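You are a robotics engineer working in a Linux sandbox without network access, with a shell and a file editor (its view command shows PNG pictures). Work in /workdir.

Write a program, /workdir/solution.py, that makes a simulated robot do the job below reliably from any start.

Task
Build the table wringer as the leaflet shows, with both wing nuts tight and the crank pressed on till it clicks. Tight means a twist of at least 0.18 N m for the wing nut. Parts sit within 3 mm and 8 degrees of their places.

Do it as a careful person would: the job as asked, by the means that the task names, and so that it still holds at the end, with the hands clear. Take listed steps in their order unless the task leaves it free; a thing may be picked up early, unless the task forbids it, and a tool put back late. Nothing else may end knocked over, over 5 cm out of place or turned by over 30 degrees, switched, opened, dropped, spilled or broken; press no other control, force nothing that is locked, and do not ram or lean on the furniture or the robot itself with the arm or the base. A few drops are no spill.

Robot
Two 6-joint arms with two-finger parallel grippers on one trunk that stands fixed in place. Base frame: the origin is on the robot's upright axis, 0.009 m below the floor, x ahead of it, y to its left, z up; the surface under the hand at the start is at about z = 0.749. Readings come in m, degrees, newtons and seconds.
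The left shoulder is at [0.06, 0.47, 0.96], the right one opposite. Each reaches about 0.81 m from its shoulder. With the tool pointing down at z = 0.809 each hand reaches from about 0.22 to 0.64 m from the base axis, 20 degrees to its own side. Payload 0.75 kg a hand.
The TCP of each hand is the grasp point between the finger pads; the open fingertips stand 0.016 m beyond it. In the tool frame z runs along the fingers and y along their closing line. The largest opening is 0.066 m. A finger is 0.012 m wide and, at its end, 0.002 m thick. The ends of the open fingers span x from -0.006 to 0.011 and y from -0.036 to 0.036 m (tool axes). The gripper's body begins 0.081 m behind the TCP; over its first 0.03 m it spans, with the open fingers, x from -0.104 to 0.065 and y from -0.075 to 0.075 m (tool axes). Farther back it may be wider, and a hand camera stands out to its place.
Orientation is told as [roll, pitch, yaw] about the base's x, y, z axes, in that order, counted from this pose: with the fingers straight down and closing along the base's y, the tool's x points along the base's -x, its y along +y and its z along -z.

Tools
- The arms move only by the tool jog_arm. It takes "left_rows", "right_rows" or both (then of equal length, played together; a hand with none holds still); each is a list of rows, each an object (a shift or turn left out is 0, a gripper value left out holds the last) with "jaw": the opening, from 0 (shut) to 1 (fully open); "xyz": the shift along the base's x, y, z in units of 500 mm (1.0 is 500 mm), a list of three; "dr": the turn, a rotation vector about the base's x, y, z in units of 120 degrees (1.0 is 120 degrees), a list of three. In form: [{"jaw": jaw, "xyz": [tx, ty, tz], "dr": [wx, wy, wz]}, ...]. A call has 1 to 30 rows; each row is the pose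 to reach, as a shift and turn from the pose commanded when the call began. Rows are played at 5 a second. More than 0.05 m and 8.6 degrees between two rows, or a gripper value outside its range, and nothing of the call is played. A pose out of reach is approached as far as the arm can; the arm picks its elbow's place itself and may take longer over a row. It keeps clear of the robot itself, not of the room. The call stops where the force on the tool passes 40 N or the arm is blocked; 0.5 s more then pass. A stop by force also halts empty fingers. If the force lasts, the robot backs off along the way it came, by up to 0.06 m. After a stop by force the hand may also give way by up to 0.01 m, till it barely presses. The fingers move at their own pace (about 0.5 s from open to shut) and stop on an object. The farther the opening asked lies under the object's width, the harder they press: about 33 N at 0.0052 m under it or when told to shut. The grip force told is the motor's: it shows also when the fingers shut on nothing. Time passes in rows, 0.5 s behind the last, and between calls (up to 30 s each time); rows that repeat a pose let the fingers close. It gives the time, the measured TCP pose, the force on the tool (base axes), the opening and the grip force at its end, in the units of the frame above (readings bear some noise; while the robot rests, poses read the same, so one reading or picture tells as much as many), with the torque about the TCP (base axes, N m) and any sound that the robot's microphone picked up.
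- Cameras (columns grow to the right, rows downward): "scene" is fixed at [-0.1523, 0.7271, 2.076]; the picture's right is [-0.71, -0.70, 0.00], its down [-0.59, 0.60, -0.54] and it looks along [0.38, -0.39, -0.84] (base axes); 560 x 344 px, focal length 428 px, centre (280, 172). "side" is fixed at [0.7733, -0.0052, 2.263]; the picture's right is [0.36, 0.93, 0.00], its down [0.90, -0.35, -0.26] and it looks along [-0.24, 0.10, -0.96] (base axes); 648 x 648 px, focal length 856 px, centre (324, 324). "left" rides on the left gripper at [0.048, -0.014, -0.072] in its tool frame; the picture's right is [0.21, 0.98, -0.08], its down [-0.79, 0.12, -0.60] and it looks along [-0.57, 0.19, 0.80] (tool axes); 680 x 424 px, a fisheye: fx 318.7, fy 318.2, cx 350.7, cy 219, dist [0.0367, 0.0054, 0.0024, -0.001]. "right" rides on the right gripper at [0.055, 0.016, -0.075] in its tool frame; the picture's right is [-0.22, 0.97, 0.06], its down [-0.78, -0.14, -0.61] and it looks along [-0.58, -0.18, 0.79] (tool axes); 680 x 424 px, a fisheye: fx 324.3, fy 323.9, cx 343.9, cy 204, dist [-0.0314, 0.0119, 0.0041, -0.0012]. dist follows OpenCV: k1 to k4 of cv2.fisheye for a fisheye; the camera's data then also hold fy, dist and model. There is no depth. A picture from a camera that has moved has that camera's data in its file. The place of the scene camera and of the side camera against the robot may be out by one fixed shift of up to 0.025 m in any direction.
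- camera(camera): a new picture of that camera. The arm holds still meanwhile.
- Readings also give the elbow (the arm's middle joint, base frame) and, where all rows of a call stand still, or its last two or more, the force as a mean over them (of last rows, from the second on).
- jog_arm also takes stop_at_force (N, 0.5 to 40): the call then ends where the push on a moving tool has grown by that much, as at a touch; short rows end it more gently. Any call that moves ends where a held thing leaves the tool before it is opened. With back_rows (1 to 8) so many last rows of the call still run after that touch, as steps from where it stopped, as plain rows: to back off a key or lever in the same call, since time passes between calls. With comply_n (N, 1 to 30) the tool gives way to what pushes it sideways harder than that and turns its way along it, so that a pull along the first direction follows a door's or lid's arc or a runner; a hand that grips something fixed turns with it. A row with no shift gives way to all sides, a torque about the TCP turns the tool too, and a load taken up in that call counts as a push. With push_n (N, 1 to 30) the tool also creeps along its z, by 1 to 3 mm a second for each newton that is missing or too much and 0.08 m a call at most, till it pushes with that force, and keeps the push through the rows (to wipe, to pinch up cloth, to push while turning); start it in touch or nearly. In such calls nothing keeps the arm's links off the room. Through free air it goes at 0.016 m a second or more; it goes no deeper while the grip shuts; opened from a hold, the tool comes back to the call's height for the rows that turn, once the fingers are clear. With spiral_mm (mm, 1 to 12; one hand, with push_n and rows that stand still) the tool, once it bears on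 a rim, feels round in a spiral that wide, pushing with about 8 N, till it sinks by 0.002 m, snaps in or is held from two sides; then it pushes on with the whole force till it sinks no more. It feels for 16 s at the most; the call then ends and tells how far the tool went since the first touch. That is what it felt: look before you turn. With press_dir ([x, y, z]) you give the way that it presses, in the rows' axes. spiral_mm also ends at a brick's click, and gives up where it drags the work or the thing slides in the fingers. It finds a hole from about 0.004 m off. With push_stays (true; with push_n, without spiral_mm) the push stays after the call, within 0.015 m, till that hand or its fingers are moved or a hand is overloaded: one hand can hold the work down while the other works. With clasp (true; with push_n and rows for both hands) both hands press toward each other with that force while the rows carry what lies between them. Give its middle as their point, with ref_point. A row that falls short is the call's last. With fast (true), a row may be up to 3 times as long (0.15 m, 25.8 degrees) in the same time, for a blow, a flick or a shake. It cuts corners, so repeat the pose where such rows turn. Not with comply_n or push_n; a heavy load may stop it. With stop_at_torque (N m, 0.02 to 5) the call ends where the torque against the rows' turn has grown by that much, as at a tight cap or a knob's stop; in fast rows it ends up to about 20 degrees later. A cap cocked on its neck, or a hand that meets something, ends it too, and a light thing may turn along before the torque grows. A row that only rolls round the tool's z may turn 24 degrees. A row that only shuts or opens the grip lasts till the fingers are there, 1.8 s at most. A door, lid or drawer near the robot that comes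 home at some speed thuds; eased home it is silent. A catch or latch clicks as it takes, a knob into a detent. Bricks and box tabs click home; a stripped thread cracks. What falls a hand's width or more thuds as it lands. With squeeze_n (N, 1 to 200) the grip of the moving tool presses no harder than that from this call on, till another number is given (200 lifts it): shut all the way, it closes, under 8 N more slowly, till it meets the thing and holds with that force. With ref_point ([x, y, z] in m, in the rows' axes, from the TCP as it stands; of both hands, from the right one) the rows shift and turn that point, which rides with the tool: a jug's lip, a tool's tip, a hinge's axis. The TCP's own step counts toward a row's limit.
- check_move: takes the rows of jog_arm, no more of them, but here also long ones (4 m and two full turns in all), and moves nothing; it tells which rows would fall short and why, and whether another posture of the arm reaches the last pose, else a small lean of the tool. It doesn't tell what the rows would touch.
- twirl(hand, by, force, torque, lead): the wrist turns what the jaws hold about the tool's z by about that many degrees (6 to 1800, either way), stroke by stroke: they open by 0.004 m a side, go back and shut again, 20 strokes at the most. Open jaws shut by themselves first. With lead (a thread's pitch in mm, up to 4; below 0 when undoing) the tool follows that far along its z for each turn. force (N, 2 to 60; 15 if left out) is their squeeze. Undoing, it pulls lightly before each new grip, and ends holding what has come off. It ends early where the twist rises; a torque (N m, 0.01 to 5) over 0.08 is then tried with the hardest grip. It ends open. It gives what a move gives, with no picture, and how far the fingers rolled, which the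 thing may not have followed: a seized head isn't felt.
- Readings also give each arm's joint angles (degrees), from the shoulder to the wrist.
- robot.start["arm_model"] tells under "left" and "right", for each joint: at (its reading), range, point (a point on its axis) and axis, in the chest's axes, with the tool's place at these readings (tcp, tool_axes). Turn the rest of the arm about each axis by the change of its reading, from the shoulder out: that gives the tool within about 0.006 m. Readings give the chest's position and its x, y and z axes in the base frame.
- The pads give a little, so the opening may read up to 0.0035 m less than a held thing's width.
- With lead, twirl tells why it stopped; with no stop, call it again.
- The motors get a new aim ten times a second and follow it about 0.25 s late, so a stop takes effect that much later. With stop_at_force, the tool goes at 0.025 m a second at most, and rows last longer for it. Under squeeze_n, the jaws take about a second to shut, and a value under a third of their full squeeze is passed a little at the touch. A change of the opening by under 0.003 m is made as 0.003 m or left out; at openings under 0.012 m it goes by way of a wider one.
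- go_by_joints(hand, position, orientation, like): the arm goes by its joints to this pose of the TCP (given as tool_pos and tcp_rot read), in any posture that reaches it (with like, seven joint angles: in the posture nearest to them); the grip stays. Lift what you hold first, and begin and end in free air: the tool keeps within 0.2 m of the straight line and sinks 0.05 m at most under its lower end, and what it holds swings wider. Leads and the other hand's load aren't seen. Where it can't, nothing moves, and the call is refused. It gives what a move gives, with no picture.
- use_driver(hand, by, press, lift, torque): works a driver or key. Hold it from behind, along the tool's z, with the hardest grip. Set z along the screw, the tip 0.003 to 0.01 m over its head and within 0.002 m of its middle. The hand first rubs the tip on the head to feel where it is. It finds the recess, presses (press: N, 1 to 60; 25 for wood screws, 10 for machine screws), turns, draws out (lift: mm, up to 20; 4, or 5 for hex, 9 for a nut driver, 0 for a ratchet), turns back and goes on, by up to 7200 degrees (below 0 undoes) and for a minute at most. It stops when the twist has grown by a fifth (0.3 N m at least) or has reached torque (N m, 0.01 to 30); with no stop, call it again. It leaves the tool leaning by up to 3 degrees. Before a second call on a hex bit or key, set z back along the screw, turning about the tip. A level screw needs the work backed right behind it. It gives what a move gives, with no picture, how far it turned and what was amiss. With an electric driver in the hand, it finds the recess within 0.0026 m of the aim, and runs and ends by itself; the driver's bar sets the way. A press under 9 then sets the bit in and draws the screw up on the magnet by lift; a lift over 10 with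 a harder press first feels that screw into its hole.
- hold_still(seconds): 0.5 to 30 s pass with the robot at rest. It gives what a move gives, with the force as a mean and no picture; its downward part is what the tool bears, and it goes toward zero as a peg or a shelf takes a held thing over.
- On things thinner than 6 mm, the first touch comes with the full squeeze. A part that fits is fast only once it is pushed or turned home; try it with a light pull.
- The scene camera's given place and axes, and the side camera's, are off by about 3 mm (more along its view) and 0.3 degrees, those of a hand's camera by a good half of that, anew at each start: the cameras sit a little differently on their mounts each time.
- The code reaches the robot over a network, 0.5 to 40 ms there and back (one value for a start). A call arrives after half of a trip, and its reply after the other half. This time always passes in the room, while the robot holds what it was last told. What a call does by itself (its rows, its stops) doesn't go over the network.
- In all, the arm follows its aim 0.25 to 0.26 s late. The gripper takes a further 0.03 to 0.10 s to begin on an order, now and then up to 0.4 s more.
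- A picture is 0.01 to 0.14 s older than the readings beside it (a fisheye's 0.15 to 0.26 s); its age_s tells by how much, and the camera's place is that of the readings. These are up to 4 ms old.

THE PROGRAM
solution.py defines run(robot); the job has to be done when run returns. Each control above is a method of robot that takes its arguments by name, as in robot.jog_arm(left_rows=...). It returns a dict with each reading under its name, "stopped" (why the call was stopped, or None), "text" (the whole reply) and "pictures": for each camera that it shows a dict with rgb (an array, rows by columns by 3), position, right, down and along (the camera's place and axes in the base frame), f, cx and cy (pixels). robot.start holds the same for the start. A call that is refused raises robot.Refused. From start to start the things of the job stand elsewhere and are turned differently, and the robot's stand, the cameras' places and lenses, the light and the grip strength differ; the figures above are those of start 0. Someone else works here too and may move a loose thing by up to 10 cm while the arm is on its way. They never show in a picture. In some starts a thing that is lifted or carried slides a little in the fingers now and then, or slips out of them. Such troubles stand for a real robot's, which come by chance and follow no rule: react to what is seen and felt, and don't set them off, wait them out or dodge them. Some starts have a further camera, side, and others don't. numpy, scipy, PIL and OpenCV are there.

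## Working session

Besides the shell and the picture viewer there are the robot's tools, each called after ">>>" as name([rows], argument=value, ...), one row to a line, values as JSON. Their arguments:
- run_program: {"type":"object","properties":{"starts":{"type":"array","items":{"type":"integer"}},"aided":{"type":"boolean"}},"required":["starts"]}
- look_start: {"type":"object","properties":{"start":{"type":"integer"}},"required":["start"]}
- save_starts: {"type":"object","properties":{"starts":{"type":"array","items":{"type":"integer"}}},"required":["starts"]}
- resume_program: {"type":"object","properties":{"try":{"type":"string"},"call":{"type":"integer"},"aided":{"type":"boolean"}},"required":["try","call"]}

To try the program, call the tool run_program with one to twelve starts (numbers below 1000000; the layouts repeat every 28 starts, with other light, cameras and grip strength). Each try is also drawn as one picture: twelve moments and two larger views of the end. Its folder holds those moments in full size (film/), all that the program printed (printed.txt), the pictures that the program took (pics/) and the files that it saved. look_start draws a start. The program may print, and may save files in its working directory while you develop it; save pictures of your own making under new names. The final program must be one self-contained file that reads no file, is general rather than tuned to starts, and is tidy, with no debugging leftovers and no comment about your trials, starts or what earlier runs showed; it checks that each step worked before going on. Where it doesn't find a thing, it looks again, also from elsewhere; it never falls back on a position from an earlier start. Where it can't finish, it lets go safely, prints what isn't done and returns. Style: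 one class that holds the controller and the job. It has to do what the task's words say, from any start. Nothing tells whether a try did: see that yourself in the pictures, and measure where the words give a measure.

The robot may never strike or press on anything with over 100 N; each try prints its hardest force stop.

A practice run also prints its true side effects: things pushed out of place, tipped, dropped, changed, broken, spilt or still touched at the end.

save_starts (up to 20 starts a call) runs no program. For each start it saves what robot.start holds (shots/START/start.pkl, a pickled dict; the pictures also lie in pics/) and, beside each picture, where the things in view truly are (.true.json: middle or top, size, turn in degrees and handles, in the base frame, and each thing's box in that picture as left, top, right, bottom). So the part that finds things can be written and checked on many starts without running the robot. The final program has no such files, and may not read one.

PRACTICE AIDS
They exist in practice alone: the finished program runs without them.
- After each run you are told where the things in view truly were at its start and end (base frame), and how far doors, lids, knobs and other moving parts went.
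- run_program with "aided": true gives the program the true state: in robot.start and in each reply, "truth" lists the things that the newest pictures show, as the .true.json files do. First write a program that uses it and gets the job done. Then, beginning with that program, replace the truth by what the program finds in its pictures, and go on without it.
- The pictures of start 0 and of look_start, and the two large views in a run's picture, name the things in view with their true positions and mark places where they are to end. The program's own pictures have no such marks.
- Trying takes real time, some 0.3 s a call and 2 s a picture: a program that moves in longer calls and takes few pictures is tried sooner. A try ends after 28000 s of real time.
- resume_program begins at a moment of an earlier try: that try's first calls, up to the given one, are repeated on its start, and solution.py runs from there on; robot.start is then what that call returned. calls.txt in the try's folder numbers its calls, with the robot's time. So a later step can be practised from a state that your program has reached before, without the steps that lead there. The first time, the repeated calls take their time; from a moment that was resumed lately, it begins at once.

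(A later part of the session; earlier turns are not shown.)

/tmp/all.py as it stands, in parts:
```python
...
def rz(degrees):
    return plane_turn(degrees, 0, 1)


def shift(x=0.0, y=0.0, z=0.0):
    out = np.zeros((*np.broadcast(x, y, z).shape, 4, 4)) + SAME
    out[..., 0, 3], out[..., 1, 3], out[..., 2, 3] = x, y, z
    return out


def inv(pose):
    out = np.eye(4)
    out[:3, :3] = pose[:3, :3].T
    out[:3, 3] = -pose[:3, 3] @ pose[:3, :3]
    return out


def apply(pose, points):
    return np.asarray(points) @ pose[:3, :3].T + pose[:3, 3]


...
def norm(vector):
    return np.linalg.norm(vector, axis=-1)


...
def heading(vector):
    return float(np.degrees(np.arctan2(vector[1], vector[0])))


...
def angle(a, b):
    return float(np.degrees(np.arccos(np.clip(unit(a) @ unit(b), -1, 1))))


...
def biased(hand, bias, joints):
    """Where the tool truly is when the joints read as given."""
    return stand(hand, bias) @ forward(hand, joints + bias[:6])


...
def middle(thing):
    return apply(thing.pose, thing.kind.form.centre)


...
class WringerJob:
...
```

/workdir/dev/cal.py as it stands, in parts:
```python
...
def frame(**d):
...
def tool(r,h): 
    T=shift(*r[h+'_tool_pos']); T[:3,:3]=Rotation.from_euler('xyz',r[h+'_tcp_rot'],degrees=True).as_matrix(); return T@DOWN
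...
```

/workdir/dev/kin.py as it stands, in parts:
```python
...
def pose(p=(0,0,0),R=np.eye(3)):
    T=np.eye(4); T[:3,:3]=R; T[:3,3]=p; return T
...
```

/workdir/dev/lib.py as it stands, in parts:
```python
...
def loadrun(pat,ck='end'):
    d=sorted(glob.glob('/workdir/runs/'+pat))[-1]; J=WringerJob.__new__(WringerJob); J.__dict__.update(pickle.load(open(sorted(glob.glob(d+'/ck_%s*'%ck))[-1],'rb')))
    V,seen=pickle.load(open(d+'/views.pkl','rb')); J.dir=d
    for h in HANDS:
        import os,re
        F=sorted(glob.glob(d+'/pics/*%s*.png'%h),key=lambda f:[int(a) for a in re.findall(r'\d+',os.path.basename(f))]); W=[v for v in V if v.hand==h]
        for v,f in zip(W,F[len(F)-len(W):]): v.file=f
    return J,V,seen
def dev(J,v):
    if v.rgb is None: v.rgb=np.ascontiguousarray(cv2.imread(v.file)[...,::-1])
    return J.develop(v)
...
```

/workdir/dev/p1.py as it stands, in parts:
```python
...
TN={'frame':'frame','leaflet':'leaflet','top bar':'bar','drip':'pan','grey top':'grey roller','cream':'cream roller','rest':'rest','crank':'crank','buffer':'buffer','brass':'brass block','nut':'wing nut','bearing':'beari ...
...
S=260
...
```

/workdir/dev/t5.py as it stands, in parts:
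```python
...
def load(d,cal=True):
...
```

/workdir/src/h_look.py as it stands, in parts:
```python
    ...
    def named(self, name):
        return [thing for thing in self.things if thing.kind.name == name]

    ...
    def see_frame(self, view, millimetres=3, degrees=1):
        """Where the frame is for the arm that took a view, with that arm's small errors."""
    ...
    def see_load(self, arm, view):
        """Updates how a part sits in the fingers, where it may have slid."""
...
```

>>> run_program(starts=[0,7,10,15,28,33,35,37], aided=true)

```text
start 0: the program ran to its end; ended at 1481 s after 1024 calls; force stops 1, the hardest at 40 N; side effects: none; picture: runs/043_start0/film.png
truly, at the start (base frame, m): green wringer frame middle [0.581, 0.189, 0.851], turned 168.0 degrees; white drip pan middle [0.541, 0.429, 0.758], turned 36.0 degrees; wooden bearing block middle [0.248, -0.233, 0.759], turned 80.0 degrees; wooden bearing block middle [0.466, -0.202, 0.759], turned 179.0 degrees; brass pressure block middle [0.308, -0.094, 0.772], turned -63.0 degrees; brass pressure block middle [0.36, -0.154, 0.772], turned 34.0 degrees; red rubber buffer middle [0.314, 0.35, 0.758], turned 101.0 degrees; red rubber buffer middle [0.427, -0.075, 0.758], turned 125.0 degrees; cream drive roller middle [0.346, 0.115, 0.775], turned -11.0 degrees; grey top roller middle [0.275, 0.13, 0.775], turned 178.0 degrees; green top bar middle [0.425, 0.601, 0.756], turned 13.0 degrees; wing nut middle [0.33, -0.216, 0.756], turned -71.0 degrees; wing nut middle [0.413, 0.302, 0.756], turned 124.0 degrees; green wringer crank middle [0.591, -0.187, 0.762], turned -12.0 degrees; wooden roller rest middle [0.312, 0.128, 0.763], turned -92.0 degrees
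truly, at the end (base frame, m): green wringer frame middle [0.445, 0.377, 0.851], turned 137.0 degrees; white drip pan middle [0.445, 0.378, 0.766], turned 137.0 degrees; wooden bearing block middle [0.348, 0.469, 0.818], turned -43.0 degrees; wooden bearing block middle [0.543, 0.284, 0.818], turned -43.0 degrees; brass pressure block middle [0.543, 0.284, 0.894], turned 137.0 degrees; brass pressure block middle [0.348, 0.469, 0.894], turned 137.0 degrees; red rubber buffer middle [0.347, 0.468, 0.917], turned -102.0 degrees; red rubber buffer middle [0.543, 0.283, 0.917], turned -9.0 degrees; cream drive roller middle [0.442, 0.379, 0.83], turned -134.0 degrees; grey top roller middle [0.449, 0.374, 0.869], turned -133.0 degrees; green top bar middle [0.444, 0.378, 0.935], turned 137.0 degrees; wing nut middle [0.528, 0.269, 0.952], turned -49.0 degrees; wing nut middle [0.333, 0.454, 0.952], turned -165.0 degrees; green wringer crank middle [0.304, 0.511, 0.801], turned -9.0 degrees

start 7: the program ran to its end; ended at 1217 s after 829 calls; force stops 0; side effects: none; picture: runs/043_start7/film.png
truly, at the start (base frame, m): green wringer frame middle [0.493, 0.04, 0.829], turned 76.0 degrees; white drip pan middle [0.461, 0.312, 0.741], turned -5.0 degrees; wooden bearing block middle [0.554, -0.193, 0.742], turned -88.0 degrees; wooden bearing block middle [0.613, -0.34, 0.742], turned 148.0 degrees; brass pressure block middle [0.623, 0.118, 0.754], turned 114.0 degrees; brass pressure block middle [0.472, -0.398, 0.754], turned 109.0 degrees; red rubber buffer middle [0.29, -0.162, 0.742], turned -115.0 degrees; red rubber buffer middle [0.332, -0.279, 0.742], turned -126.0 degrees; cream drive roller middle [0.354, 0.014, 0.757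], turned -4.0 degrees; grey top roller middle [0.288, 0.03, 0.757], turned 176.0 degrees; green top bar middle [0.535, 0.562, 0.739], turned 96.0 degrees; wing nut middle [0.283, 0.272, 0.739], turned -143.0 degrees; wing nut middle [0.387, 0.213, 0.739], turned -38.0 degrees; green wringer crank middle [0.458, -0.237, 0.745], turned -18.0 degrees; wooden roller rest middle [0.323, 0.028, 0.746], turned -94.0 degrees
truly, at the end (base frame, m):

start 10: the program ran to its end; ended at 516 s after 344 calls; force stops 2, the hardest at 40 N; side effects: none; picture: runs/043_start10/film.png
truly, at the start (base frame, m): green wringer frame middle [0.577, -0.001, 0.845], turned 36.0 degrees; white drip pan middle [0.521, 0.204, 0.75], turned -179.0 degrees; wooden bearing block middle [0.346, -0.427, 0.751], turned -63.0 degrees; wooden bearing block middle [0.396, 0.27, 0.751], turned 146.0 degrees; brass pressure block middle [0.31, -0.304, 0.764], turned 104.0 degrees; brass pressure block middle [0.244, -0.319, 0.764], turned -160.0 degrees; red rubber buffer middle [0.417, -0.296, 0.75], turned 87.0 degrees; red rubber buffer middle [0.435, -0.225, 0.75], turned -26.0 degrees; cream drive roller middle [0.35, -0.08, 0.767], turned -16.0 degrees; grey top roller middle [0.284, -0.048, 0.767], turned -16.0 degrees; green top bar middle [0.512, 0.348, 0.748], turned -16.0 degrees; wing nut middle [0.328, 0.239, 0.748], turned 172.0 degrees; wing nut middle [0.593, -0.385, 0.748], turned 84.0 degrees; green wringer crank middle [0.472, -0.362, 0.754], turned -21.0 degrees; wooden roller rest middle [0.32, -0.059, 0.755], turned -106.0 degrees
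truly, at the end (base frame, m): green wringer frame middle [0.418, 0.438, 0.845], turned -65.0 degrees; white drip pan middle [0.419, 0.437, 0.758], turned -65.0 degrees; wooden bearing block middle [0.359, 0.561, 0.811], turned -64.0 degrees; wooden bearing block middle [0.476, 0.315, 0.811], turned 115.0 degrees; brass pressure block middle [0.31, -0.304, 0.764], turned 104.0 degrees; brass pressure block middle [0.244, -0.319, 0.764], turned -160.0 degrees; red rubber buffer middle [0.417, -0.296, 0.75], turned 87.0 degrees; red rubber buffer middle [0.435, -0.225, 0.75], turned -26.0 degrees; cream drive roller middle [0.32, 0.018, 0.772], turned 20.0 degrees; grey top roller middle [0.261, -0.027, 0.767], turned 173.0 degrees; green top bar middle [0.628, 0.508, 0.748], turned -49.0 degrees; wing nut middle [0.328, 0.239, 0.748], turned 172.0 degrees; wing nut middle [0.593, -0.385, 0.748], turned 84.0 degrees; green wringer crank middle [0.472, -0.362, 0.754], turned -21.0 degrees

start 15: the program ran to its end; ended at 2473 s after 1605 calls; force stops 3, the hardest at 40 N; side effects: none; picture: runs/043_start15/film.png
truly, at the start (base frame, m): green wringer frame middle [0.571, 0.009, 0.829], turned 97.0 degrees; white drip pan middle [0.519, 0.283, 0.741], turned 8.0 degrees; wooden bearing block middle [0.553, -0.34, 0.742], turned -78.0 degrees; wooden bearing block middle [0.361, 0.182, 0.742], turned 5.0 degrees; brass pressure block middle [0.662, -0.197, 0.754], turned 13.0 degrees; brass pressure block middle [0.397, -0.45, 0.754], turned 40.0 degrees; red rubber buffer middle [0.523, -0.455, 0.742], turned -174.0 degrees; red rubber buffer middle [0.357, -0.391, 0.742], turned 94.0 degrees; cream drive roller middle [0.438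, -0.096, 0.757], turned 3.0 degrees; grey top roller middle [0.37, -0.088, 0.757], turned -177.0 degrees; green top bar middle [0.517, 0.491, 0.739], turned 150.0 degrees; wing nut middle [0.464, -0.331, 0.74], turned 178.0 degrees; wing nut middle [0.346, 0.319, 0.74], turned 46.0 degrees; green wringer crank middle [0.628, -0.305, 0.745], turned -6.0 degrees; wooden roller rest middle [0.405, -0.087, 0.746], turned -87.0 degrees
truly, at the end (base frame, m): green wringer frame middle [0.403, 0.275, 0.829], turned 116.0 degrees; white drip pan middle [0.405, 0.275, 0.749], turned -64.0 degrees; wooden bearing block middle [0.459, 0.162, 0.798], turned -64.0 degrees; wooden bearing block middle [0.348, 0.388, 0.798], turned -64.0 degrees; brass pressure block middle [0.459, 0.163, 0.869], turned 116.0 degrees; brass pressure block middle [0.348, 0.388, 0.869], turned 116.0 degrees; red rubber buffer middle [0.349, 0.388, 0.89], turned 18.0 degrees; red rubber buffer middle [0.46, 0.163, 0.89], turned 75.0 degrees; cream drive roller middle [0.399, 0.285, 0.809], turned -154.0 degrees; grey top roller middle [0.403, 0.274, 0.846], turned -154.0 degrees; green top bar middle [0.403, 0.274, 0.907], turned 116.0 degrees; wing nut middle [0.441, 0.154, 0.927], turned 166.0 degrees; wing nut middle [0.33, 0.379, 0.923], turned 97.0 degrees; green wringer crank middle [0.628, -0.305, 0.745], turned -6.0 degrees

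start 28: the program ran to its end; ended at 951 s after 676 calls; force stops 1, the hardest at 60 N; side effects: none; picture: runs/043_start28/film.png
truly, at the start (base frame, m): green wringer frame middle [0.581, 0.189, 0.851], turned 168.0 degrees; white drip pan middle [0.541, 0.429, 0.758], turned 36.0 degrees; wooden bearing block middle [0.248, -0.233, 0.759], turned 80.0 degrees; wooden bearing block middle [0.466, -0.202, 0.759], turned 179.0 degrees; brass pressure block middle [0.308, -0.094, 0.772], turned -63.0 degrees; brass pressure block middle [0.36, -0.154, 0.772], turned 34.0 degrees; red rubber buffer middle [0.314, 0.35, 0.758], turned 101.0 degrees; red rubber buffer middle [0.427, -0.075, 0.758], turned 125.0 degrees; cream drive roller middle [0.346, 0.115, 0.775], turned -11.0 degrees; grey top roller middle [0.275, 0.13, 0.775], turned 178.0 degrees; green top bar middle [0.425, 0.601, 0.756], turned 13.0 degrees; wing nut middle [0.33, -0.216, 0.756], turned -71.0 degrees; wing nut middle [0.413, 0.302, 0.756], turned 124.0 degrees; green wringer crank middle [0.591, -0.187, 0.762], turned -12.0 degrees; wooden roller rest middle [0.312, 0.128, 0.763], turned -92.0 degrees
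truly, at the end (base frame, m): green wringer frame middle [0.428, 0.374, 0.851], turned 125.0 degrees; white drip pan middle [0.429, 0.376, 0.766], turned -55.0 degrees; wooden bearing block middle [0.351, 0.483, 0.818], turned 125.0 degrees; wooden bearing block middle [0.506, 0.265, 0.818], turned -55.0 degrees; brass pressure block middle [0.507, 0.264, 0.894], turned 125.0 degrees; brass pressure block middle [0.351, 0.483, 0.894], turned -55.0 degrees; red rubber buffer middle [0.352, 0.484, 0.917], turned -102.0 degrees; red rubber buffer middle [0.393, 0.18, 0.758], turned 65.0 degrees; cream drive roller middle [0.422, 0.384, 0.83], turned -145.0 degrees; grey top roller middle [0.428, 0.374, 0.869], turned -145.0 degrees; green top bar middle [0.43, 0.68, 0.756], turned -22.0 degrees; wing nut middle [0.33, -0.216, 0.756], turned -71.0 degrees; wing nut middle [0.406, 0.758, 0.759], turned -85.0 degrees; green wringer crank middle [0.591, -0.187, 0.762], turned -12.0 degrees

start 33: the program ran to its end; ended at 1155 s after 780 calls; force stops 0; side effects: none; picture: runs/043_start33/film.png
truly, at the start (base frame, m): green wringer frame middle [0.535, 0.222, 0.844], turned -68.0 degrees; white drip pan middle [0.33, 0.407, 0.756], turned -55.0 degrees; wooden bearing block middle [0.564, -0.049, 0.757], turned -104.0 degrees; wooden bearing block middle [0.29, -0.293, 0.757], turned 32.0 degrees; brass pressure block middle [0.389, -0.166, 0.769], turned 34.0 degrees; brass pressure block middle [0.4, 0.099, 0.769], turned -149.0 degrees; red rubber buffer middle [0.4, 0.013, 0.757], turned 76.0 degrees; red rubber buffer middle [0.504, -0.054, 0.757], turned 81.0 degrees; cream drive roller middle [0.342, 0.102, 0.772], turned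 -1.0 degrees; grey top roller middle [0.275, 0.115, 0.772], turned 179.0 degrees; green top bar middle [0.576, 0.475, 0.754], turned -157.0 degrees; wing nut middle [0.214, 0.372, 0.754], turned -25.0 degrees; wing nut middle [0.432, 0.166, 0.754], turned 162.0 degrees; green wringer crank middle [0.469, -0.209, 0.76], turned 6.0 degrees; wooden roller rest middle [0.31, 0.114, 0.761], turned -91.0 degrees; wringer leaflet middle [0.75, -0.201, 0.889], turned -86.0 degrees
truly, at the end (base frame, m): green wringer frame middle [0.446, 0.466, 0.844], turned -79.0 degrees; white drip pan middle [0.448, 0.466, 0.763], turned 101.0 degrees; wooden bearing block middle [0.47, 0.342, 0.813], turned -79.0 degrees; wooden bearing block middle [0.423, 0.59, 0.809], turned 101.0 degrees; brass pressure block middle [0.423, 0.59, 0.884], turned 101.0 degrees; brass pressure block middle [0.47, 0.343, 0.884], turned -79.0 degrees; red rubber buffer middle [0.425, 0.591, 0.905], turned -49.0 degrees; cream drive roller middle [0.45, 0.454, 0.824], turned 11.0 degrees; grey top roller middle [0.446, 0.467, 0.861], turned -169.0 degrees; green top bar middle [0.446, 0.467, 0.922], turned -80.0 degrees; wing nut middle [0.474, 0.361, 0.936], turned 155.0 degrees; wing nut middle [0.489, 0.346, 0.939], turned 110.0 degrees; green wringer crank middle [0.469, -0.209, 0.76], turned 6.0 degrees

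start 35: the program ran to its end; ended at 1262 s after 880 calls; force stops 0; side effects: none; picture: runs/043_start35/film.png
truly, at the start (base frame, m): green wringer frame middle [0.493, 0.04, 0.829], turned 76.0 degrees; white drip pan middle [0.461, 0.312, 0.741], turned -5.0 degrees; wooden bearing block middle [0.554, -0.193, 0.742], turned -88.0 degrees; wooden bearing block middle [0.613, -0.34, 0.742], turned 148.0 degrees; brass pressure block middle [0.623, 0.118, 0.754], turned 114.0 degrees; brass pressure block middle [0.471, -0.398, 0.754], turned 109.0 degrees; red rubber buffer middle [0.29, -0.162, 0.742], turned -115.0 degrees; red rubber buffer middle [0.332, -0.279, 0.742], turned -126.0 degrees; cream drive roller middle [0.354, 0.014, 0.757], turned -4.0 degrees; grey top roller middle [0.288, 0.03, 0.757], turned 176.0 degrees; green top bar middle [0.535, 0.562, 0.739], turned 96.0 degrees; wing nut middle [0.283, 0.271, 0.739], turned -143.0 degrees; wing nut middle [0.387, 0.212, 0.739], turned -38.0 degrees; green wringer crank middle [0.458, -0.238, 0.745], turned -18.0 degrees; wooden roller rest middle [0.323, 0.028, 0.746], turned -94.0 degrees
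truly, at the end (base frame, m): green wringer frame middle [0.495, 0.377, 0.829], turned 78.0 degrees; white drip pan middle [0.496, 0.378, 0.749], turned 77.0 degrees; wooden bearing block middle [0.468, 0.253, 0.798], turned 78.0 degrees; wooden bearing block middle [0.522, 0.5, 0.798], turned -103.0 degrees; brass pressure block middle [0.468, 0.254, 0.869], turned 78.0 degrees; brass pressure block middle [0.522, 0.5, 0.869], turned 78.0 degrees; red rubber buffer middle [0.467, 0.254, 0.89], turned 136.0 degrees; red rubber buffer middle [0.521, 0.501, 0.89], turned 18.0 degrees; cream drive roller middle [0.497, 0.389, 0.809], turned 168.0 degrees; grey top roller middle [0.496, 0.376, 0.846], turned 168.0 degrees; green top bar middle [0.495, 0.378, 0.907], turned 78.0 degrees; wing nut middle [0.448, 0.258, 0.924], turned -127.0 degrees; wing nut middle [0.503, 0.505, 0.924], turned -91.0 degrees; green wringer crank middle [0.458, -0.238, 0.745], turned -18.0 degrees

start 37: the program ran to its end; ended at 837 s after 534 calls; force stops 3, the hardest at 40 N; side effects: none; picture: runs/043_start37/film.png
truly, at the start (base frame, m): green wringer frame middle [0.53, -0.019, 0.858], turned -72.0 degrees; white drip pan middle [0.511, 0.291, 0.758], turned 62.0 degrees; wooden bearing block middle [0.292, -0.316, 0.759], turned 88.0 degrees; wooden bearing block middle [0.339, 0.52, 0.759], turned -94.0 degrees; brass pressure block middle [0.322, -0.403, 0.773], turned -134.0 degrees; brass pressure block middle [0.626, -0.267, 0.773], turned -107.0 degrees; red rubber buffer middle [0.231, 0.563, 0.758], turned -106.0 degrees; red rubber buffer middle [0.306, -0.167, 0.758], turned 141.0 degrees; cream drive roller middle [0.369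, 0.101, 0.776], turned 5.0 degrees; grey top roller middle [0.292, 0.108, 0.776], turned -175.0 degrees; green top bar middle [0.458, 0.445, 0.756], turned 15.0 degrees; wing nut middle [0.306, -0.109, 0.756], turned -177.0 degrees; wing nut middle [0.34, -0.202, 0.756], turned -73.0 degrees; green wringer crank middle [0.487, -0.282, 0.762], turned 11.0 degrees; wooden roller rest middle [0.331, 0.111, 0.763], turned -85.0 degrees
truly, at the end (base frame, m): green wringer frame middle [0.501, 0.318, 0.858], turned -77.0 degrees; white drip pan middle [0.277, 0.409, 0.758], turned -89.0 degrees; wooden bearing block middle [0.292, -0.316, 0.759], turned 88.0 degrees; wooden bearing block middle [0.329, 0.692, 0.759], turned 113.0 degrees; brass pressure block middle [0.322, -0.403, 0.773], turned -134.0 degrees; brass pressure block middle [0.626, -0.267, 0.773], turned -107.0 degrees; red rubber buffer middle [0.231, 0.563, 0.758], turned -106.0 degrees; red rubber buffer middle [0.306, -0.167, 0.758], turned 141.0 degrees; cream drive roller middle [0.359, 0.109, 0.776], turned 5.0 degrees; grey top roller middle [0.282, 0.113, 0.776], turned -175.0 degrees; green top bar middle [0.606, 0.533, 0.756], turned -69.0 degrees; wing nut middle [0.306, -0.109, 0.756], turned -177.0 degrees; wing nut middle [0.34, -0.202, 0.756], turned -73.0 degrees; green wringer crank middle [0.487, -0.282, 0.762], turned 11.0 degrees
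```

```bash
cd /workdir; cat > dev/sb <<'EOF'
#!/bin/bash
# setbacks only, repeated ones merged
for d in /workdir/runs/$1*; do echo "== ${d##*/}"; grep -E "checkpoint|SETBACK|STOP|TEXT|Error|line [0-9]+, in|Stopped|built" $d/out.txt | sed -E 's/ +/ /g; s/^ ?([0-9]+) [0-9]+ == checkpoint (\S+).*/\1 <\2>/; s/^ ?([0-9]+) [0-9]+ SETBACK/\1/; s/^ ?([0-9]+) [0-9]+ STOP.*hand\): (.{25}).*/\1 STOP \2/; s/^ ?([0-9]+) [0-9]+ TEXT heard:/\1/; s/\. Not done.*//' | awk '{k=$0; sub(/^[0-9]+ /,"",k); if(k==p){c++}else{if(c)printf "(+%d)",c; c=0; printf "; %s",substr($0,1,140)}; p=k}END{print ""}' | sed -E 's/(; [0-9]+ <[a-z0-9-]+>)+(; [0-9]+ <[a-z0-9-]+>)/\2/g'; done
EOF
chmod +x dev/sb; dev/sb 043
```

```text
== 043_start0
; 44 <plac>; 115 it is not where it was; 161 <pan1>; 177 STOP the force on the tool pas; 296 <crea1>; 306 the frame is not where it was; 785 <cran1>; 861 thud; 872 it is not seen at its seat; 974 it does not go on;  File "solution.py", line 2516, in run;  File "solution.py", line 2521, in main;  File "solution.py", line 2434, in build;  File "solution.py", line 2377, in persist;  File "solution.py", line 2421, in fit_part;  File "solution.py", line 2303, in press_crank;  File "solution.py", line 2303, in <genexpr>; AttributeError: 'types.SimpleNamespace' object has no attribute 'placed'; 1024 <end>
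== 043_start10
; 44 <plac>; 99 STOP the arm was blocked; the (+4); 284 <crea1>; 295 STOP the arm was blocked; the ; 295 the arm was stopped on its way; 296 STOP the force on the tool pas; 298 STOP the arm was blocked; the ; 300 STOP the force on the tool pas; 304 it is not where it was(+1); 325 no grip is within reach(+8); Stopped at cream roller: no grip is within reach; 344 <end>
== 043_start15
; 204 <bear-1>; 207 it has moved(+6); 258 it is not held as it should be; 265 it has moved; 289 <crea1>; 300 STOP the force on the tool pas; 300 the arm was stopped on its way; 301 STOP the force on the tool pas(+1); 305 STOP the arm was blocked; the ; 309 it is not where it was(+1); 356 <grey1>; 358 it is not where it was; 498 <buff-1>; 519 it is out of reach; 540 <bar1>; 542 it is not where it was; 573 <wing1>; 606 it has slipped in the fingers(+6); 837 <wing-1>; 856 STOP the held thing left the t; 859 it is not held as it should be; 919 it is nowhere to be seen(+10); Stopped at wing nut: it is nowhere to be seen; 1605 <end>
== 043_start28
; 45 <plac>; 54 STOP the force on the tool pas; 55 it is not held as it should be; 62 it is not where it was; 338 <bras-1>; 341 it has moved; 400 <buff-1>; 420 it has moved(+1); 430 it is not where it was; 454 it has moved; 517 it does not go in; 521 thud; 522 it is not where it was; 578 it does not go in(+2); Stopped at buffer: it does not go in; 676 <end>
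== 043_start33
; 152 <bear1>; 155 it is not where it was; 179 it has moved; 218 <bear-1>; 221 it has moved; 350 <bras1>; 354 it is not where it was; 413 <buff1>; 437 it has slipped in the fingers; 444 it has moved; 536 <wing1>; 538 it is out of reach; 585 STOP the held thing left the t; 588 it is not held as it should be; 597 STOP the held thing left the t; 606 it is not where it was; 671 it is nowhere to be seen; 688 it has moved; 770 the fingers missed its boss(+1); Stopped at wing nut: the fingers missed its boss; 780 <end>
== 043_start35
; 411 <buff-1>; 429 it has moved(+1); 855 <cran1>; 855 no hand can reach its seat(+11); Stopped at crank: no hand can reach its seat; 880 <end>
== 043_start37
; 70 <plac>; 127 STOP the arm was blocked; the (+24); 312 the arm was stopped on its way; 313 STOP the arm was blocked; the ; 315 STOP the force on the tool pas(+2); 319 thud; 319 the arm was stopped on its way; 334 STOP the arm was blocked; the (+3); 344 it is not where it was; 359 no hand can get at it(+2); 375 STOP the arm was blocked; the (+3); 400 it is not where it was(+1); 459 STOP the arm was blocked; the (+11); Stopped at placing the frame: it takes too many attempts; 534 <end>
== 043_start7
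; 400 <buff1>; 458 it does not go in; 463 it is not where it was; 484 it has moved; 497 it is not held as it should be; 639 it does not go in(+1); 758 it is nowhere to be seen(+1); Stopped at buffer: it is nowhere to be seen; 829 <end>
```

```bash
cd /workdir; dev/lo 043_start0 161 185 'frame frame|lying'; dev/lo 043_start0 785 1024 'frame frame|lying|File|^  ' | cut -c1-110 | awk 'NR<42 || !/near|load/'
```

```text
 0 0 == checkpoint find cpu 0
 161 248 == checkpoint pan1 cpu 46
 161 248 LEG pan left cost 0.9 at [578.3 747 757.2] tilt 0 seat
 166 255 grasp pan [1.2 0.1 0.3 0 0 -0.1] 
 169 258 load pan s41 w25 n92 [0 0.3 -0.7 -0.5 0.1 0.4] dw -0.1
 171 265 load pan s24 w25 n95 [0 0.4 0.4 -4.5 1.6 1.2] dw -0.1
 171 265 lineup pan [0.5 -0.5 12.5 -4.7 -1.3 -1.6] 
 174 267 load pan s22 w23 n95 [0 0.3 -0.7 -1.4 0 -0.2] dw -0.1
 174 267 lineup pan [-0.6 -0.8 -0.3 -1.8 0 0.3] 
 175 270 panpath pan [-8.6 2.4 14.7 4 1.6 0.1] 
 176 271 panpath pan [-8.1 3.1 7.3 4.1 1.6 0.2] 
 177 273 STOP jog_arm stopped in row 4 (left hand): the force on the tool passed its limit at 40 N (the readings are from after the stop); the commanded pose is now the measured one
 177 273 panpath pan [-9.9 -3 6 4.2 1.4 -0.8] 
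 178 275 panpath pan [2.9 -0.3 6.6 4.1 2.7 -0.7] 
 179 276 panpath pan [2.9 -0.1 -0.2 -0.2 0.8 -0.5] 
 180 278 panpath pan [0.3 -0.5 -1.5 0.2 0 0 ] 
 185 282 seated pan s46 w28 n219 [-1.4 -1 2.5 -2.7 1.8 0.6] 
 185 282 SEAT pan [0.3 1.8 3.1 4.1 0.5 0.6] [-0.7 0.7 4.1] tilt 4 yaw 137.0 z [0.757, 0.781]
Traceback (most recent call last):
 File "solution.py", line 2516, in run
 try: main(J)
 ~~~~^^^
 File "solution.py", line 2521, in main
 J.build()
 ~~~~~~~^^
 File "solution.py", line 2434, in build
 self.persist(*steps[0][1:])
 ~~~~~~~~~~~~^^^^^^^^^^^^^^^
 File "solution.py", line 2377, in persist
 if step(*args):
 ~~~~^^^^^^^
 File "solution.py", line 2421, in fit_part
 thing.placed = thing.seated = finish(thing)
 ~~~~~~^^^^^^^
 File "solution.py", line 2303, in press_crank
 ground = self.ground(self.frame, *(thing for thing in self.things if thing.placed))
 File "solution.py", line 2303, in <genexpr>
 ground = self.ground(self.frame, *(thing for thing in self.things if thing.placed))
 ^^^^^^^^^^^^
AttributeError: 'types.SimpleNamespace' object has no attribute 'placed'
 785 1167 == checkpoint cran1 cpu 96
 785 1167 LEG crank right cost 11.4 at [590.7 -186.3 761.2] tilt 28 [219.7 87.6 762.1]
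 794 1179 grasp crank [-1.5 -0.1 -1.2 0.3 -0.3 0.4] 
 797 1181 load crank s37 w34 n100 [0 -0.1 0.6 -2 3 0.7] dw -0.6
 799 1186 load crank s32 w29 n101 [0.1 -0.1 0.3 0.3 0.5 -0.1] dw -0.6
 801 1188 down crank [-0.6 -0.8 1.6 0.5 -0.1 0.2] 
 803 1191 LEG crank left cost 4.7 at [267.1 107.3 760.6] tilt 32 seat
 809 1202 grasp crank [-0.1 0.2 0.4 0 0 0.3] 
 812 1205 load crank s21 w17 n88 [2.4 0.2 -3 -7 7 2.4] dw -0.9
 814 1212 load crank s31 w26 n86 [-1.2 -0.2 1.7 -3.8 3.5 1 ] dw -0.9
 815 1214 near crank [38 -1.2 1.2 -0.3 0.4 0.3] 
 816 1216 near crank [33 -0.6 0.6 0.1 0.3 0.2] 
 817 1216 load crank s34 w26 n85 [-0.2 -0.1 0.2 0.7 0.5 0.6] dw -0.9
 818 1217 near crank [30.8 1.9 0.6 0.5 -0.1 -0.3] 
 819 1218 near crank [27.4 -1.1 0.1 -0.3 0.1 0.2] 
 820 1220 near crank [24.4 0.2 -1.1 0 0.1 0 ] 
 821 1221 enter crank [19.4 -0.5 -1.4 0 -0.3 0.1] 
 823 1223 load crank s34 w29 n84 [0.3 -0.1 0 -0.3 0 0.5] dw -0.9
 824 1224 near crank [39.8 -0.2 -0.1 -0.1 -0.1 -0.1] 
 825 1225 near crank [34 -0.9 -0.1 -0.3 -0.1 0.1] 
 826 1225 load crank s35 w29 n85 [-0.2 0 0.2 0.5 -0.1 0.4] dw -0.9
 827 1227 near crank [30.9 1.5 0.6 0.1 0.4 0.2] 
 828 1228 near crank [27.4 -1.1 0 -0.2 -0.2 -0.1] 
 829 1229 near crank [24.9 0.7 0.1 0.4 -0.1 0.3] 
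 830 1231 enter crank [19.1 -1.4 -0.4 0.3 0 0.2] 
 832 1232 load crank s35 w28 n84 [0 -0.1 0.1 0 -0.2 0.1] dw -1.2
 833 1234 near crank [38.6 -2.3 -0.4 -0.2 0.2 0.2] 
 834 1235 near crank [34.6 1.3 0.8 -0.2 0.2 -0.1] 
 835 1235 load crank s34 w29 n85 [0.1 0 -0.3 -0.2 0 0.1] dw -1.2
 836 1237 near crank [30.5 -1.6 -1 -0.1 -0.1 0 ] 
 837 1238 near crank [27.1 1 -0.1 0.5 -0.1 -0.1] 
 838 1239 near crank [23.5 0.6 0.9 0 0.1 0.1] 
 839 1241 enter crank [17.9 -0.6 1 0.1 -0.4 0 ] 
 841 1242 load crank s32 w27 n81 [0.1 0 0 -0.2 0.1 0.1] dw -1.2
 842 1244 near crank [40.5 -1.7 1.1 0 0.2 0.1] 
 843 1245 near crank [33.7 0.9 -0.3 -0.1 0.3 -0.1] 
 844 1245 load crank s31 w27 n83 [0 0.1 -0.1 -0.3 0.1 -0.1] dw -1.2
 845 1247 near crank [31.9 -1.6 -1.5 0.1 -0.3 0 ] 
 846 1248 near crank [27.2 1 0.5 0.1 0.1 -0.2] 
 847 1249 near crank [24.1 -2.3 0.1 -0.4 0.1 0.2] 
 848 1251 enter crank [19.7 -0.6 -2.5 0 0 0 ] 
 857 1260 enter crank [14 0.7 0.4 -0.2 0 -0.1] 
 861 1266 TEXT heard: thud
 866 1272 seated crank s5 w3 n98 [0.7 -1 0.1 76.2 -71.5 0.8] 
 868 1276 seated crank s8 w4 n124 [0.4 -0.5 -0.2 -63.4 60.4 -1.9] 
 870 1281 seated crank s4 w2 n109 [-1.1 1.3 0.1 32.8 -31.8 -0.3] 
 872 1284 seated crank s3 w4 n80 [2.8 -2.3 -0.2 -108.5 101.4 -1.5] 
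 872 1284 SETBACK it is not seen at its seat
 878 1291 LEG crank left cost 15.8 at [324.3 553.3 761 ] tilt 19 [186.9 755.6 762.1]
 883 1299 grasp crank [0.5 -0.8 -0.9 0.1 0.1 -0.1] 
 890 1308 down crank [-0.2 -1.3 1.1 -0.1 0.1 0.3] 
 892 1311 LEG crank left cost 4.5 at [234.2 735.6 760.6] tilt 32 seat
 897 1319 grasp crank [0.6 0 0.1 0 0.2 0.1] 
 910 1338 enter crank [18 -0.8 -0.5 0.3 -0.2 0.1] 
 919 1347 enter crank [17.3 -1.4 0.5 -0.1 -0.2 -0.1] 
 928 1357 enter crank [17.2 -0.9 1.5 -0.1 -0.3 -0.1] 
 937 1367 enter crank [17.9 -1 -1.8 0.2 -0.1 0.1] 
 946 1377 enter crank [16.5 0.8 -0.2 -0.2 0.1 0.2] 
 955 1387 enter crank [16.5 -1.2 0.1 0.3 0 -0.1] 
 964 1397 enter crank [18.4 -1.3 3.4 0.3 -0.7 0.5] 
 973 1408 enter crank [18.2 -0.4 -5 0 0 0 ] 
 974 1409 SETBACK it does not go on
 977 1418 down crank [-0.5 0.5 0.3 -0.2 -0.1 -0.3] 
 979 1420 LEG crank left cost 4.5 at [327.8 623.1 760.6] tilt 32 seat
 986 1426 grasp crank [1.1 -0.3 -0.7 0.1 0.2 0 ] 
 998 1444 enter crank [15.6 -0.4 -0.3 -0.2 0 -0.2] 
1007 1455 seated crank s45 w45 n123 [-2 1.8 -1.5 20.6 -25.3 7.8] 
1007 1455 SEAT crank [5.4 -0.2 -1.7 0 6.4 6.7] [5 -10.7 -2.1] tilt 99 yaw 41.0 z [0.753, 0.848]
1009 1458 seated crank s46 w39 n105 [-3.7 1.7 -0.7 18.5 -23.6 4.8] 
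1009 1458 SEAT crank [7.3 -0.1 0.9 0 7 5.1] [5 -10.7 -2.1] tilt 99 yaw 41.0 z [0.753, 0.848]
1022 1478 prod 5.4 F7.4 give 0.9 frame [-3.2 -0.5 -0.3 -0.3 0 -0.2] 
Traceback (most recent call last):
AttributeError: 'types.SimpleNamespace' object has no attribute 'placed'
1024 1481 == checkpoint end cpu 126
```

```bash
cd /workdir/dev; cat > tv.py <<'EOF'
# tv.py RUN n1 n2 .. : held part by vision vs truth, in the frame's axes
from lib import *
from p1 import TN
WringerJob.trace=lambda *a:None
J,V,seen=loadrun(sys.argv[1]); S=dict(seen); np.set_printoptions(precision=1)
for n in map(int,sys.argv[2:]):
    v=dev(J,[v for v in V if v.n==n][0])
    for t,(_,p) in zip(J.things,v.things): t.pose=p
    a=J.arms[v.hand]; a.tool=biased(a.name,a.bias,v.joints); a.hold=v.hold; a.load=min((t for t in J.named(v.load) if t.pose is not None),key=lambda t:norm((t.pose-a.tool@a.hold)[:3,3])); J.see_load(a,v); b=J.see_frame(v)
    f=[o for m,x in seen if m<=n for o in x if 'frame' in o['name']][-1]; F=shift(*f['centre'][:2],f['foot_top_z'][0])@rz(heading(J.frame.pose[:3,0]))
    c=apply(inv(b),middle(a.load)); O=[o for o in S[n] if [w for k,w in TN.items() if k in o['name']][0]==v.load]; o=min(O,key=lambda o:norm(apply(inv(F),np.array(o['centre']))-c))
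    print(n,'est',c*1e3,'true-est',(apply(inv(F),np.array(o['centre']))-c)*1e3,'tilt',o['tilt'],'%.0f'%angle(a.load.pose[:3,2],[0,0,1]),'yaw',o['yaw'],'%.0f'%heading(a.load.pose[:3,0]),'fr',f['yaw'],'%.1f'%heading(J.frame.pose[:3,0]),[(apply(inv(F),np.array(o['centre']))*1e3) for o in S[n] if 'cream' in o['name'] and v.load=='crank'])
EOF
python tv.py 043_start0 817 826 835 853 906 915 994; ./tl '043_start0' 817 994
```

```text
817 est [233.2  22.4  94. ] true-est [ 1.6 -2.1  0. ] tilt 93 91 yaw -137.0 -135 fr 137.0 136.8 [array([11.4,  1.1, 81. ])]
826 est [234.1  22.5  92.7] true-est [ 1.4 -1.6  0.3] tilt 92 90 yaw -135.0 -134 fr 137.0 136.8 [array([ 9.9,  1.1, 81. ])]
835 est [235.   24.8  96. ] true-est [-0.1 -1.7 -0. ] tilt 92 90 yaw -135.0 -134 fr 137.0 136.8 [array([ 9.9,  1.1, 81. ])]
853 est [234.3  24.6  93.3] true-est [ 0.6 -1.6 -0.3] tilt 92 90 yaw -135.0 -134 fr 137.0 136.8 [array([ 9.2,  0.4, 81. ])]
906 est [234.6 -15.4  57.9] true-est [-1.  -1.1 -1.9] tilt 92 90 yaw 45.0 47 fr 137.0 136.8 [array([ 9.2,  0.4, 81. ])]
915 est [234.6 -12.7  57.3] true-est [-0.9 -1.  -2.3] tilt 93 90 yaw 44.0 47 fr 137.0 136.8 [array([ 9.2,  0.4, 81. ])]
994 est [235.4 -12.9  56.4] true-est [-0.3 -0.8 -1.4] tilt 92 90 yaw 44.0 47 fr 137.0 136.8 [array([ 7.8,  0.5, 81. ])]
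```

View /tmp/t.jpg

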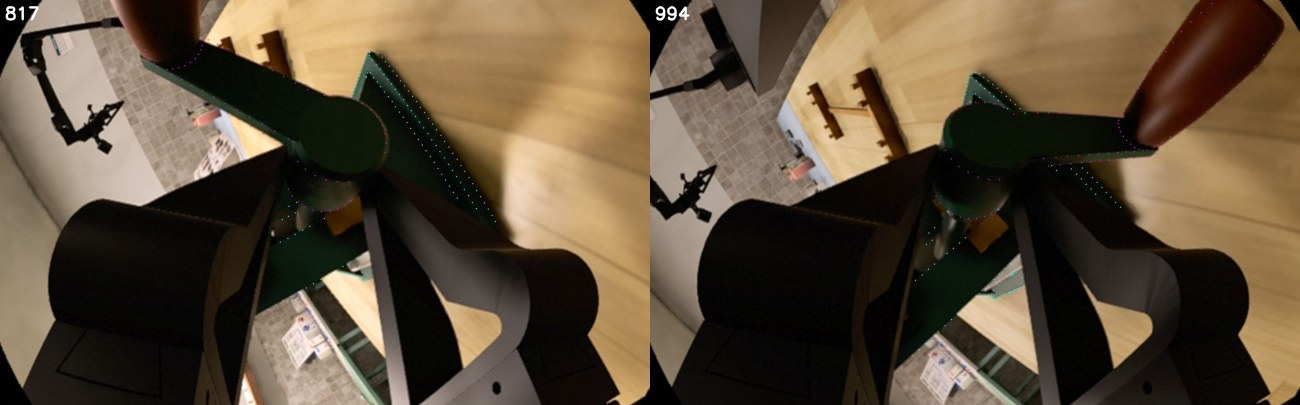

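```bash
cd /workdir; dev/lo 043_start28 400 520 'frame frame|File|^  |load|lineup' | cut -c1-120; dev/lo 043_start28 465 485 | grep -E 'frame|load|lineup'| cut -c1-100
```

```text
 400 580 seated buffe s30 w22 n55 [0.9 2.5 2.5 -1.6 0.4 0 ] 
 400 580 SEAT buffe [0 -1.5 0.7 0.9 1.9 0 ] [-0.6 -3.9 -0.5] tilt 3 yaw -102.0 z [0.907, 0.927]
 400 580 == checkpoint buff-1 cpu 81
 400 580 LEG buffe right cost 5.9 at [426.6 -74.6 757.7] tilt 15 [303.1 69.7 748.2]
 403 587 lying buffe s72 w74 n66 [-2.1 -2.7 3.7 0 -0.1 -5.7] 
 405 589 lying buffe s75 w76 n77 [-1.1 0.2 -0.7 0.1 -0.1 0.1] 
 408 592 grasp buffe [1.5 1 0.6 0.4 -0.4 0 ] 
 415 601 down buffe [3.6 2.2 5 0.7 -0.2 -0.1] 
 417 603 LEG buffe left cost 0.3 at [303.1 69.7 757.7] tilt 0 seat
 420 610 lying buffe s22 w19 n71 [9.2 2.1 11.6 -79.3 -42.5 1.3] 
 420 610 SETBACK it has moved
 422 613 LEG buffe left cost 15.2 at [307.7 80.1 759.8] tilt 0 [364.5 65.4 758.7]
 424 616 lying buffe s23 w23 n48 [-9.6 -5.9 0 0.5 62.5 -53.1] 
 424 616 SETBACK it has moved
 426 619 LEG buffe left cost 10.0 at [307.5 74.1 759.8] tilt 48 [395.1 184.7 748.2]
 428 622 lying buffe s18 w16 n65 [-1 1.1 0.6 0 0 0.1] 
 430 624 lying buffe s15 w15 n74 [0 0.4 1.5 0 0 1 ] 
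 430 624 SETBACK it is not where it was
 436 630 LEG buffe left cost 10.1 at [306.3 74.9 759 ] tilt 48 [395.1 184.7 748.2]
 438 633 lying buffe s19 w14 n62 [1.2 0.3 -0.1 0 0 1 ] 
 440 635 lying buffe s16 w13 n75 [-0.3 1 0.1 0 0 1.2] 
 443 638 grasp buffe [-1.1 -0.9 1.6 -0.5 -0.2 -0.2] 
 450 649 down buffe [0.6 0.5 -0.4 -0.3 -0.1 0.3] 
 452 651 LEG buffe left cost 0.3 at [395.1 184.7 757.7] tilt 0 seat
 454 653 lying buffe s65 w66 n70 [-4.9 -5.5 15.3 -49.7 74.8 -3.4] 
 454 653 SETBACK it has moved
 456 656 LEG buffe left cost 10.0 at [398.3 184.2 763.6] tilt 48 [395.1 184.7 748.2]
 458 661 lying buffe s64 w56 n69 [-6 -4.4 -0.7 -0.1 0.1 0.3] 
 460 662 lying buffe s61 w52 n78 [0.3 -0.5 -0.9 -0.1 0.1 0.1] 
 461 664 grasp buffe [0.8 -0.1 -0.8 -0.3 -0.1 0 ] 
 468 675 down buffe [0.1 2.1 3.5 0.5 -0.2 0.4] 
 470 678 LEG buffe left cost 0.3 at [395.1 184.7 757.7] tilt 0 seat
 472 680 lying buffe s59 w61 n60 [2.6 3.1 4.3 0.2 -0.2 -8.4] 
 474 682 lying buffe s68 w69 n74 [0.6 0.4 1.5 0 0 0.1] 
 475 683 grasp buffe [1.2 0.3 0.6 0.2 -0.3 -0.3] 
 484 696 lower 2 buffe [-1.5 -0.2 6.5 0 0.6 0 ] 
 487 700 lower 2 buffe [0.6 -0.2 6.7 0.2 0.4 0.3] 
 490 704 lower 2 buffe [0 -0.2 8.6 0 0.6 0.3] 
 493 708 lower 2 buffe [-1.7 -1.5 11.6 -0.1 1.4 0.2] 
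 499 714 lower 2 buffe [-2.9 -1.5 9.1 -0.4 1.2 -0.2] 
 506 721 lower 2 buffe [-2 -2.1 8 -0.8 0.9 0.4] 
 511 728 lower 2 buffe [-0.2 0 10.1 0 0.6 -0.1] 
 516 734 lower 2 buffe [0.8 -0.8 10 -0.4 0.1 0.4] 
 517 735 SETBACK it does not go in
 520 740 LEG buffe left cost 0.3 at [508.5 268.4 940.6] tilt 2 seat
Stopped at buffer: it does not go in Not done: buffer, bar, wing nut, wing nut, crank
 466 673 load buffe s66 w66 n45 [-0.4 0 0.7 0 -0.6 0 ] dw -1.0
 478 687 load buffe s64 w67 n50 [-0.5 -0.3 2 0.2 -1 0.1] dw -0.6
 480 690 load buffe s44 w44 n47 [-0.1 -0.1 0.1 0.1 0.1 0.1] dw -0.6
 480 690 frame frame s40 w41 n149 [0.5 -0.6 -0.8 0.1 -0.3 -0.1] 
 480 690 lineup buffe [2.4 -3.3 11.9 0.5 -0.7 0 ] 
 483 693 load buffe s41 w41 n46 [-0.1 0.1 0.2 0.1 -0.1 0 ] dw -0.6
 483 693 frame frame s42 w43 n126 [0.5 -0.4 -0.5 0.1 -0.2 -0.3] 
 483 693 lineup buffe [-0.5 0.3 0.5 0.2 -1.1 0 ] 
```

```bash
cd /workdir/dev; cat tl; ./tl '043_start28' 420 454 483 498
```

```text
#!/usr/bin/env python
import sys,cv2,glob,numpy as np
d=sorted(glob.glob('/workdir/runs/'+sys.argv[1]))[-1]; ims=[]
for n in sys.argv[2:]:
    im=cv2.imread(d+'/v%04d.jpg'%int(n)); cv2.putText(im,n,(10,40),0,1.2,(255,255,255),3); ims.append(im)
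c=1 if len(ims)==1 else 2 if len(ims)<=6 else 3
while len(ims)%c: ims.append(ims[0]*0)
im=np.vstack([np.hstack(ims[i:i+c]) for i in range(0,len(ims),c)]); s=min(1,1300/im.shape[1])
cv2.imwrite('/tmp/t.jpg',cv2.resize(im,None,fx=s,fy=s,interpolation=cv2.INTER_AREA),[1,88])
```

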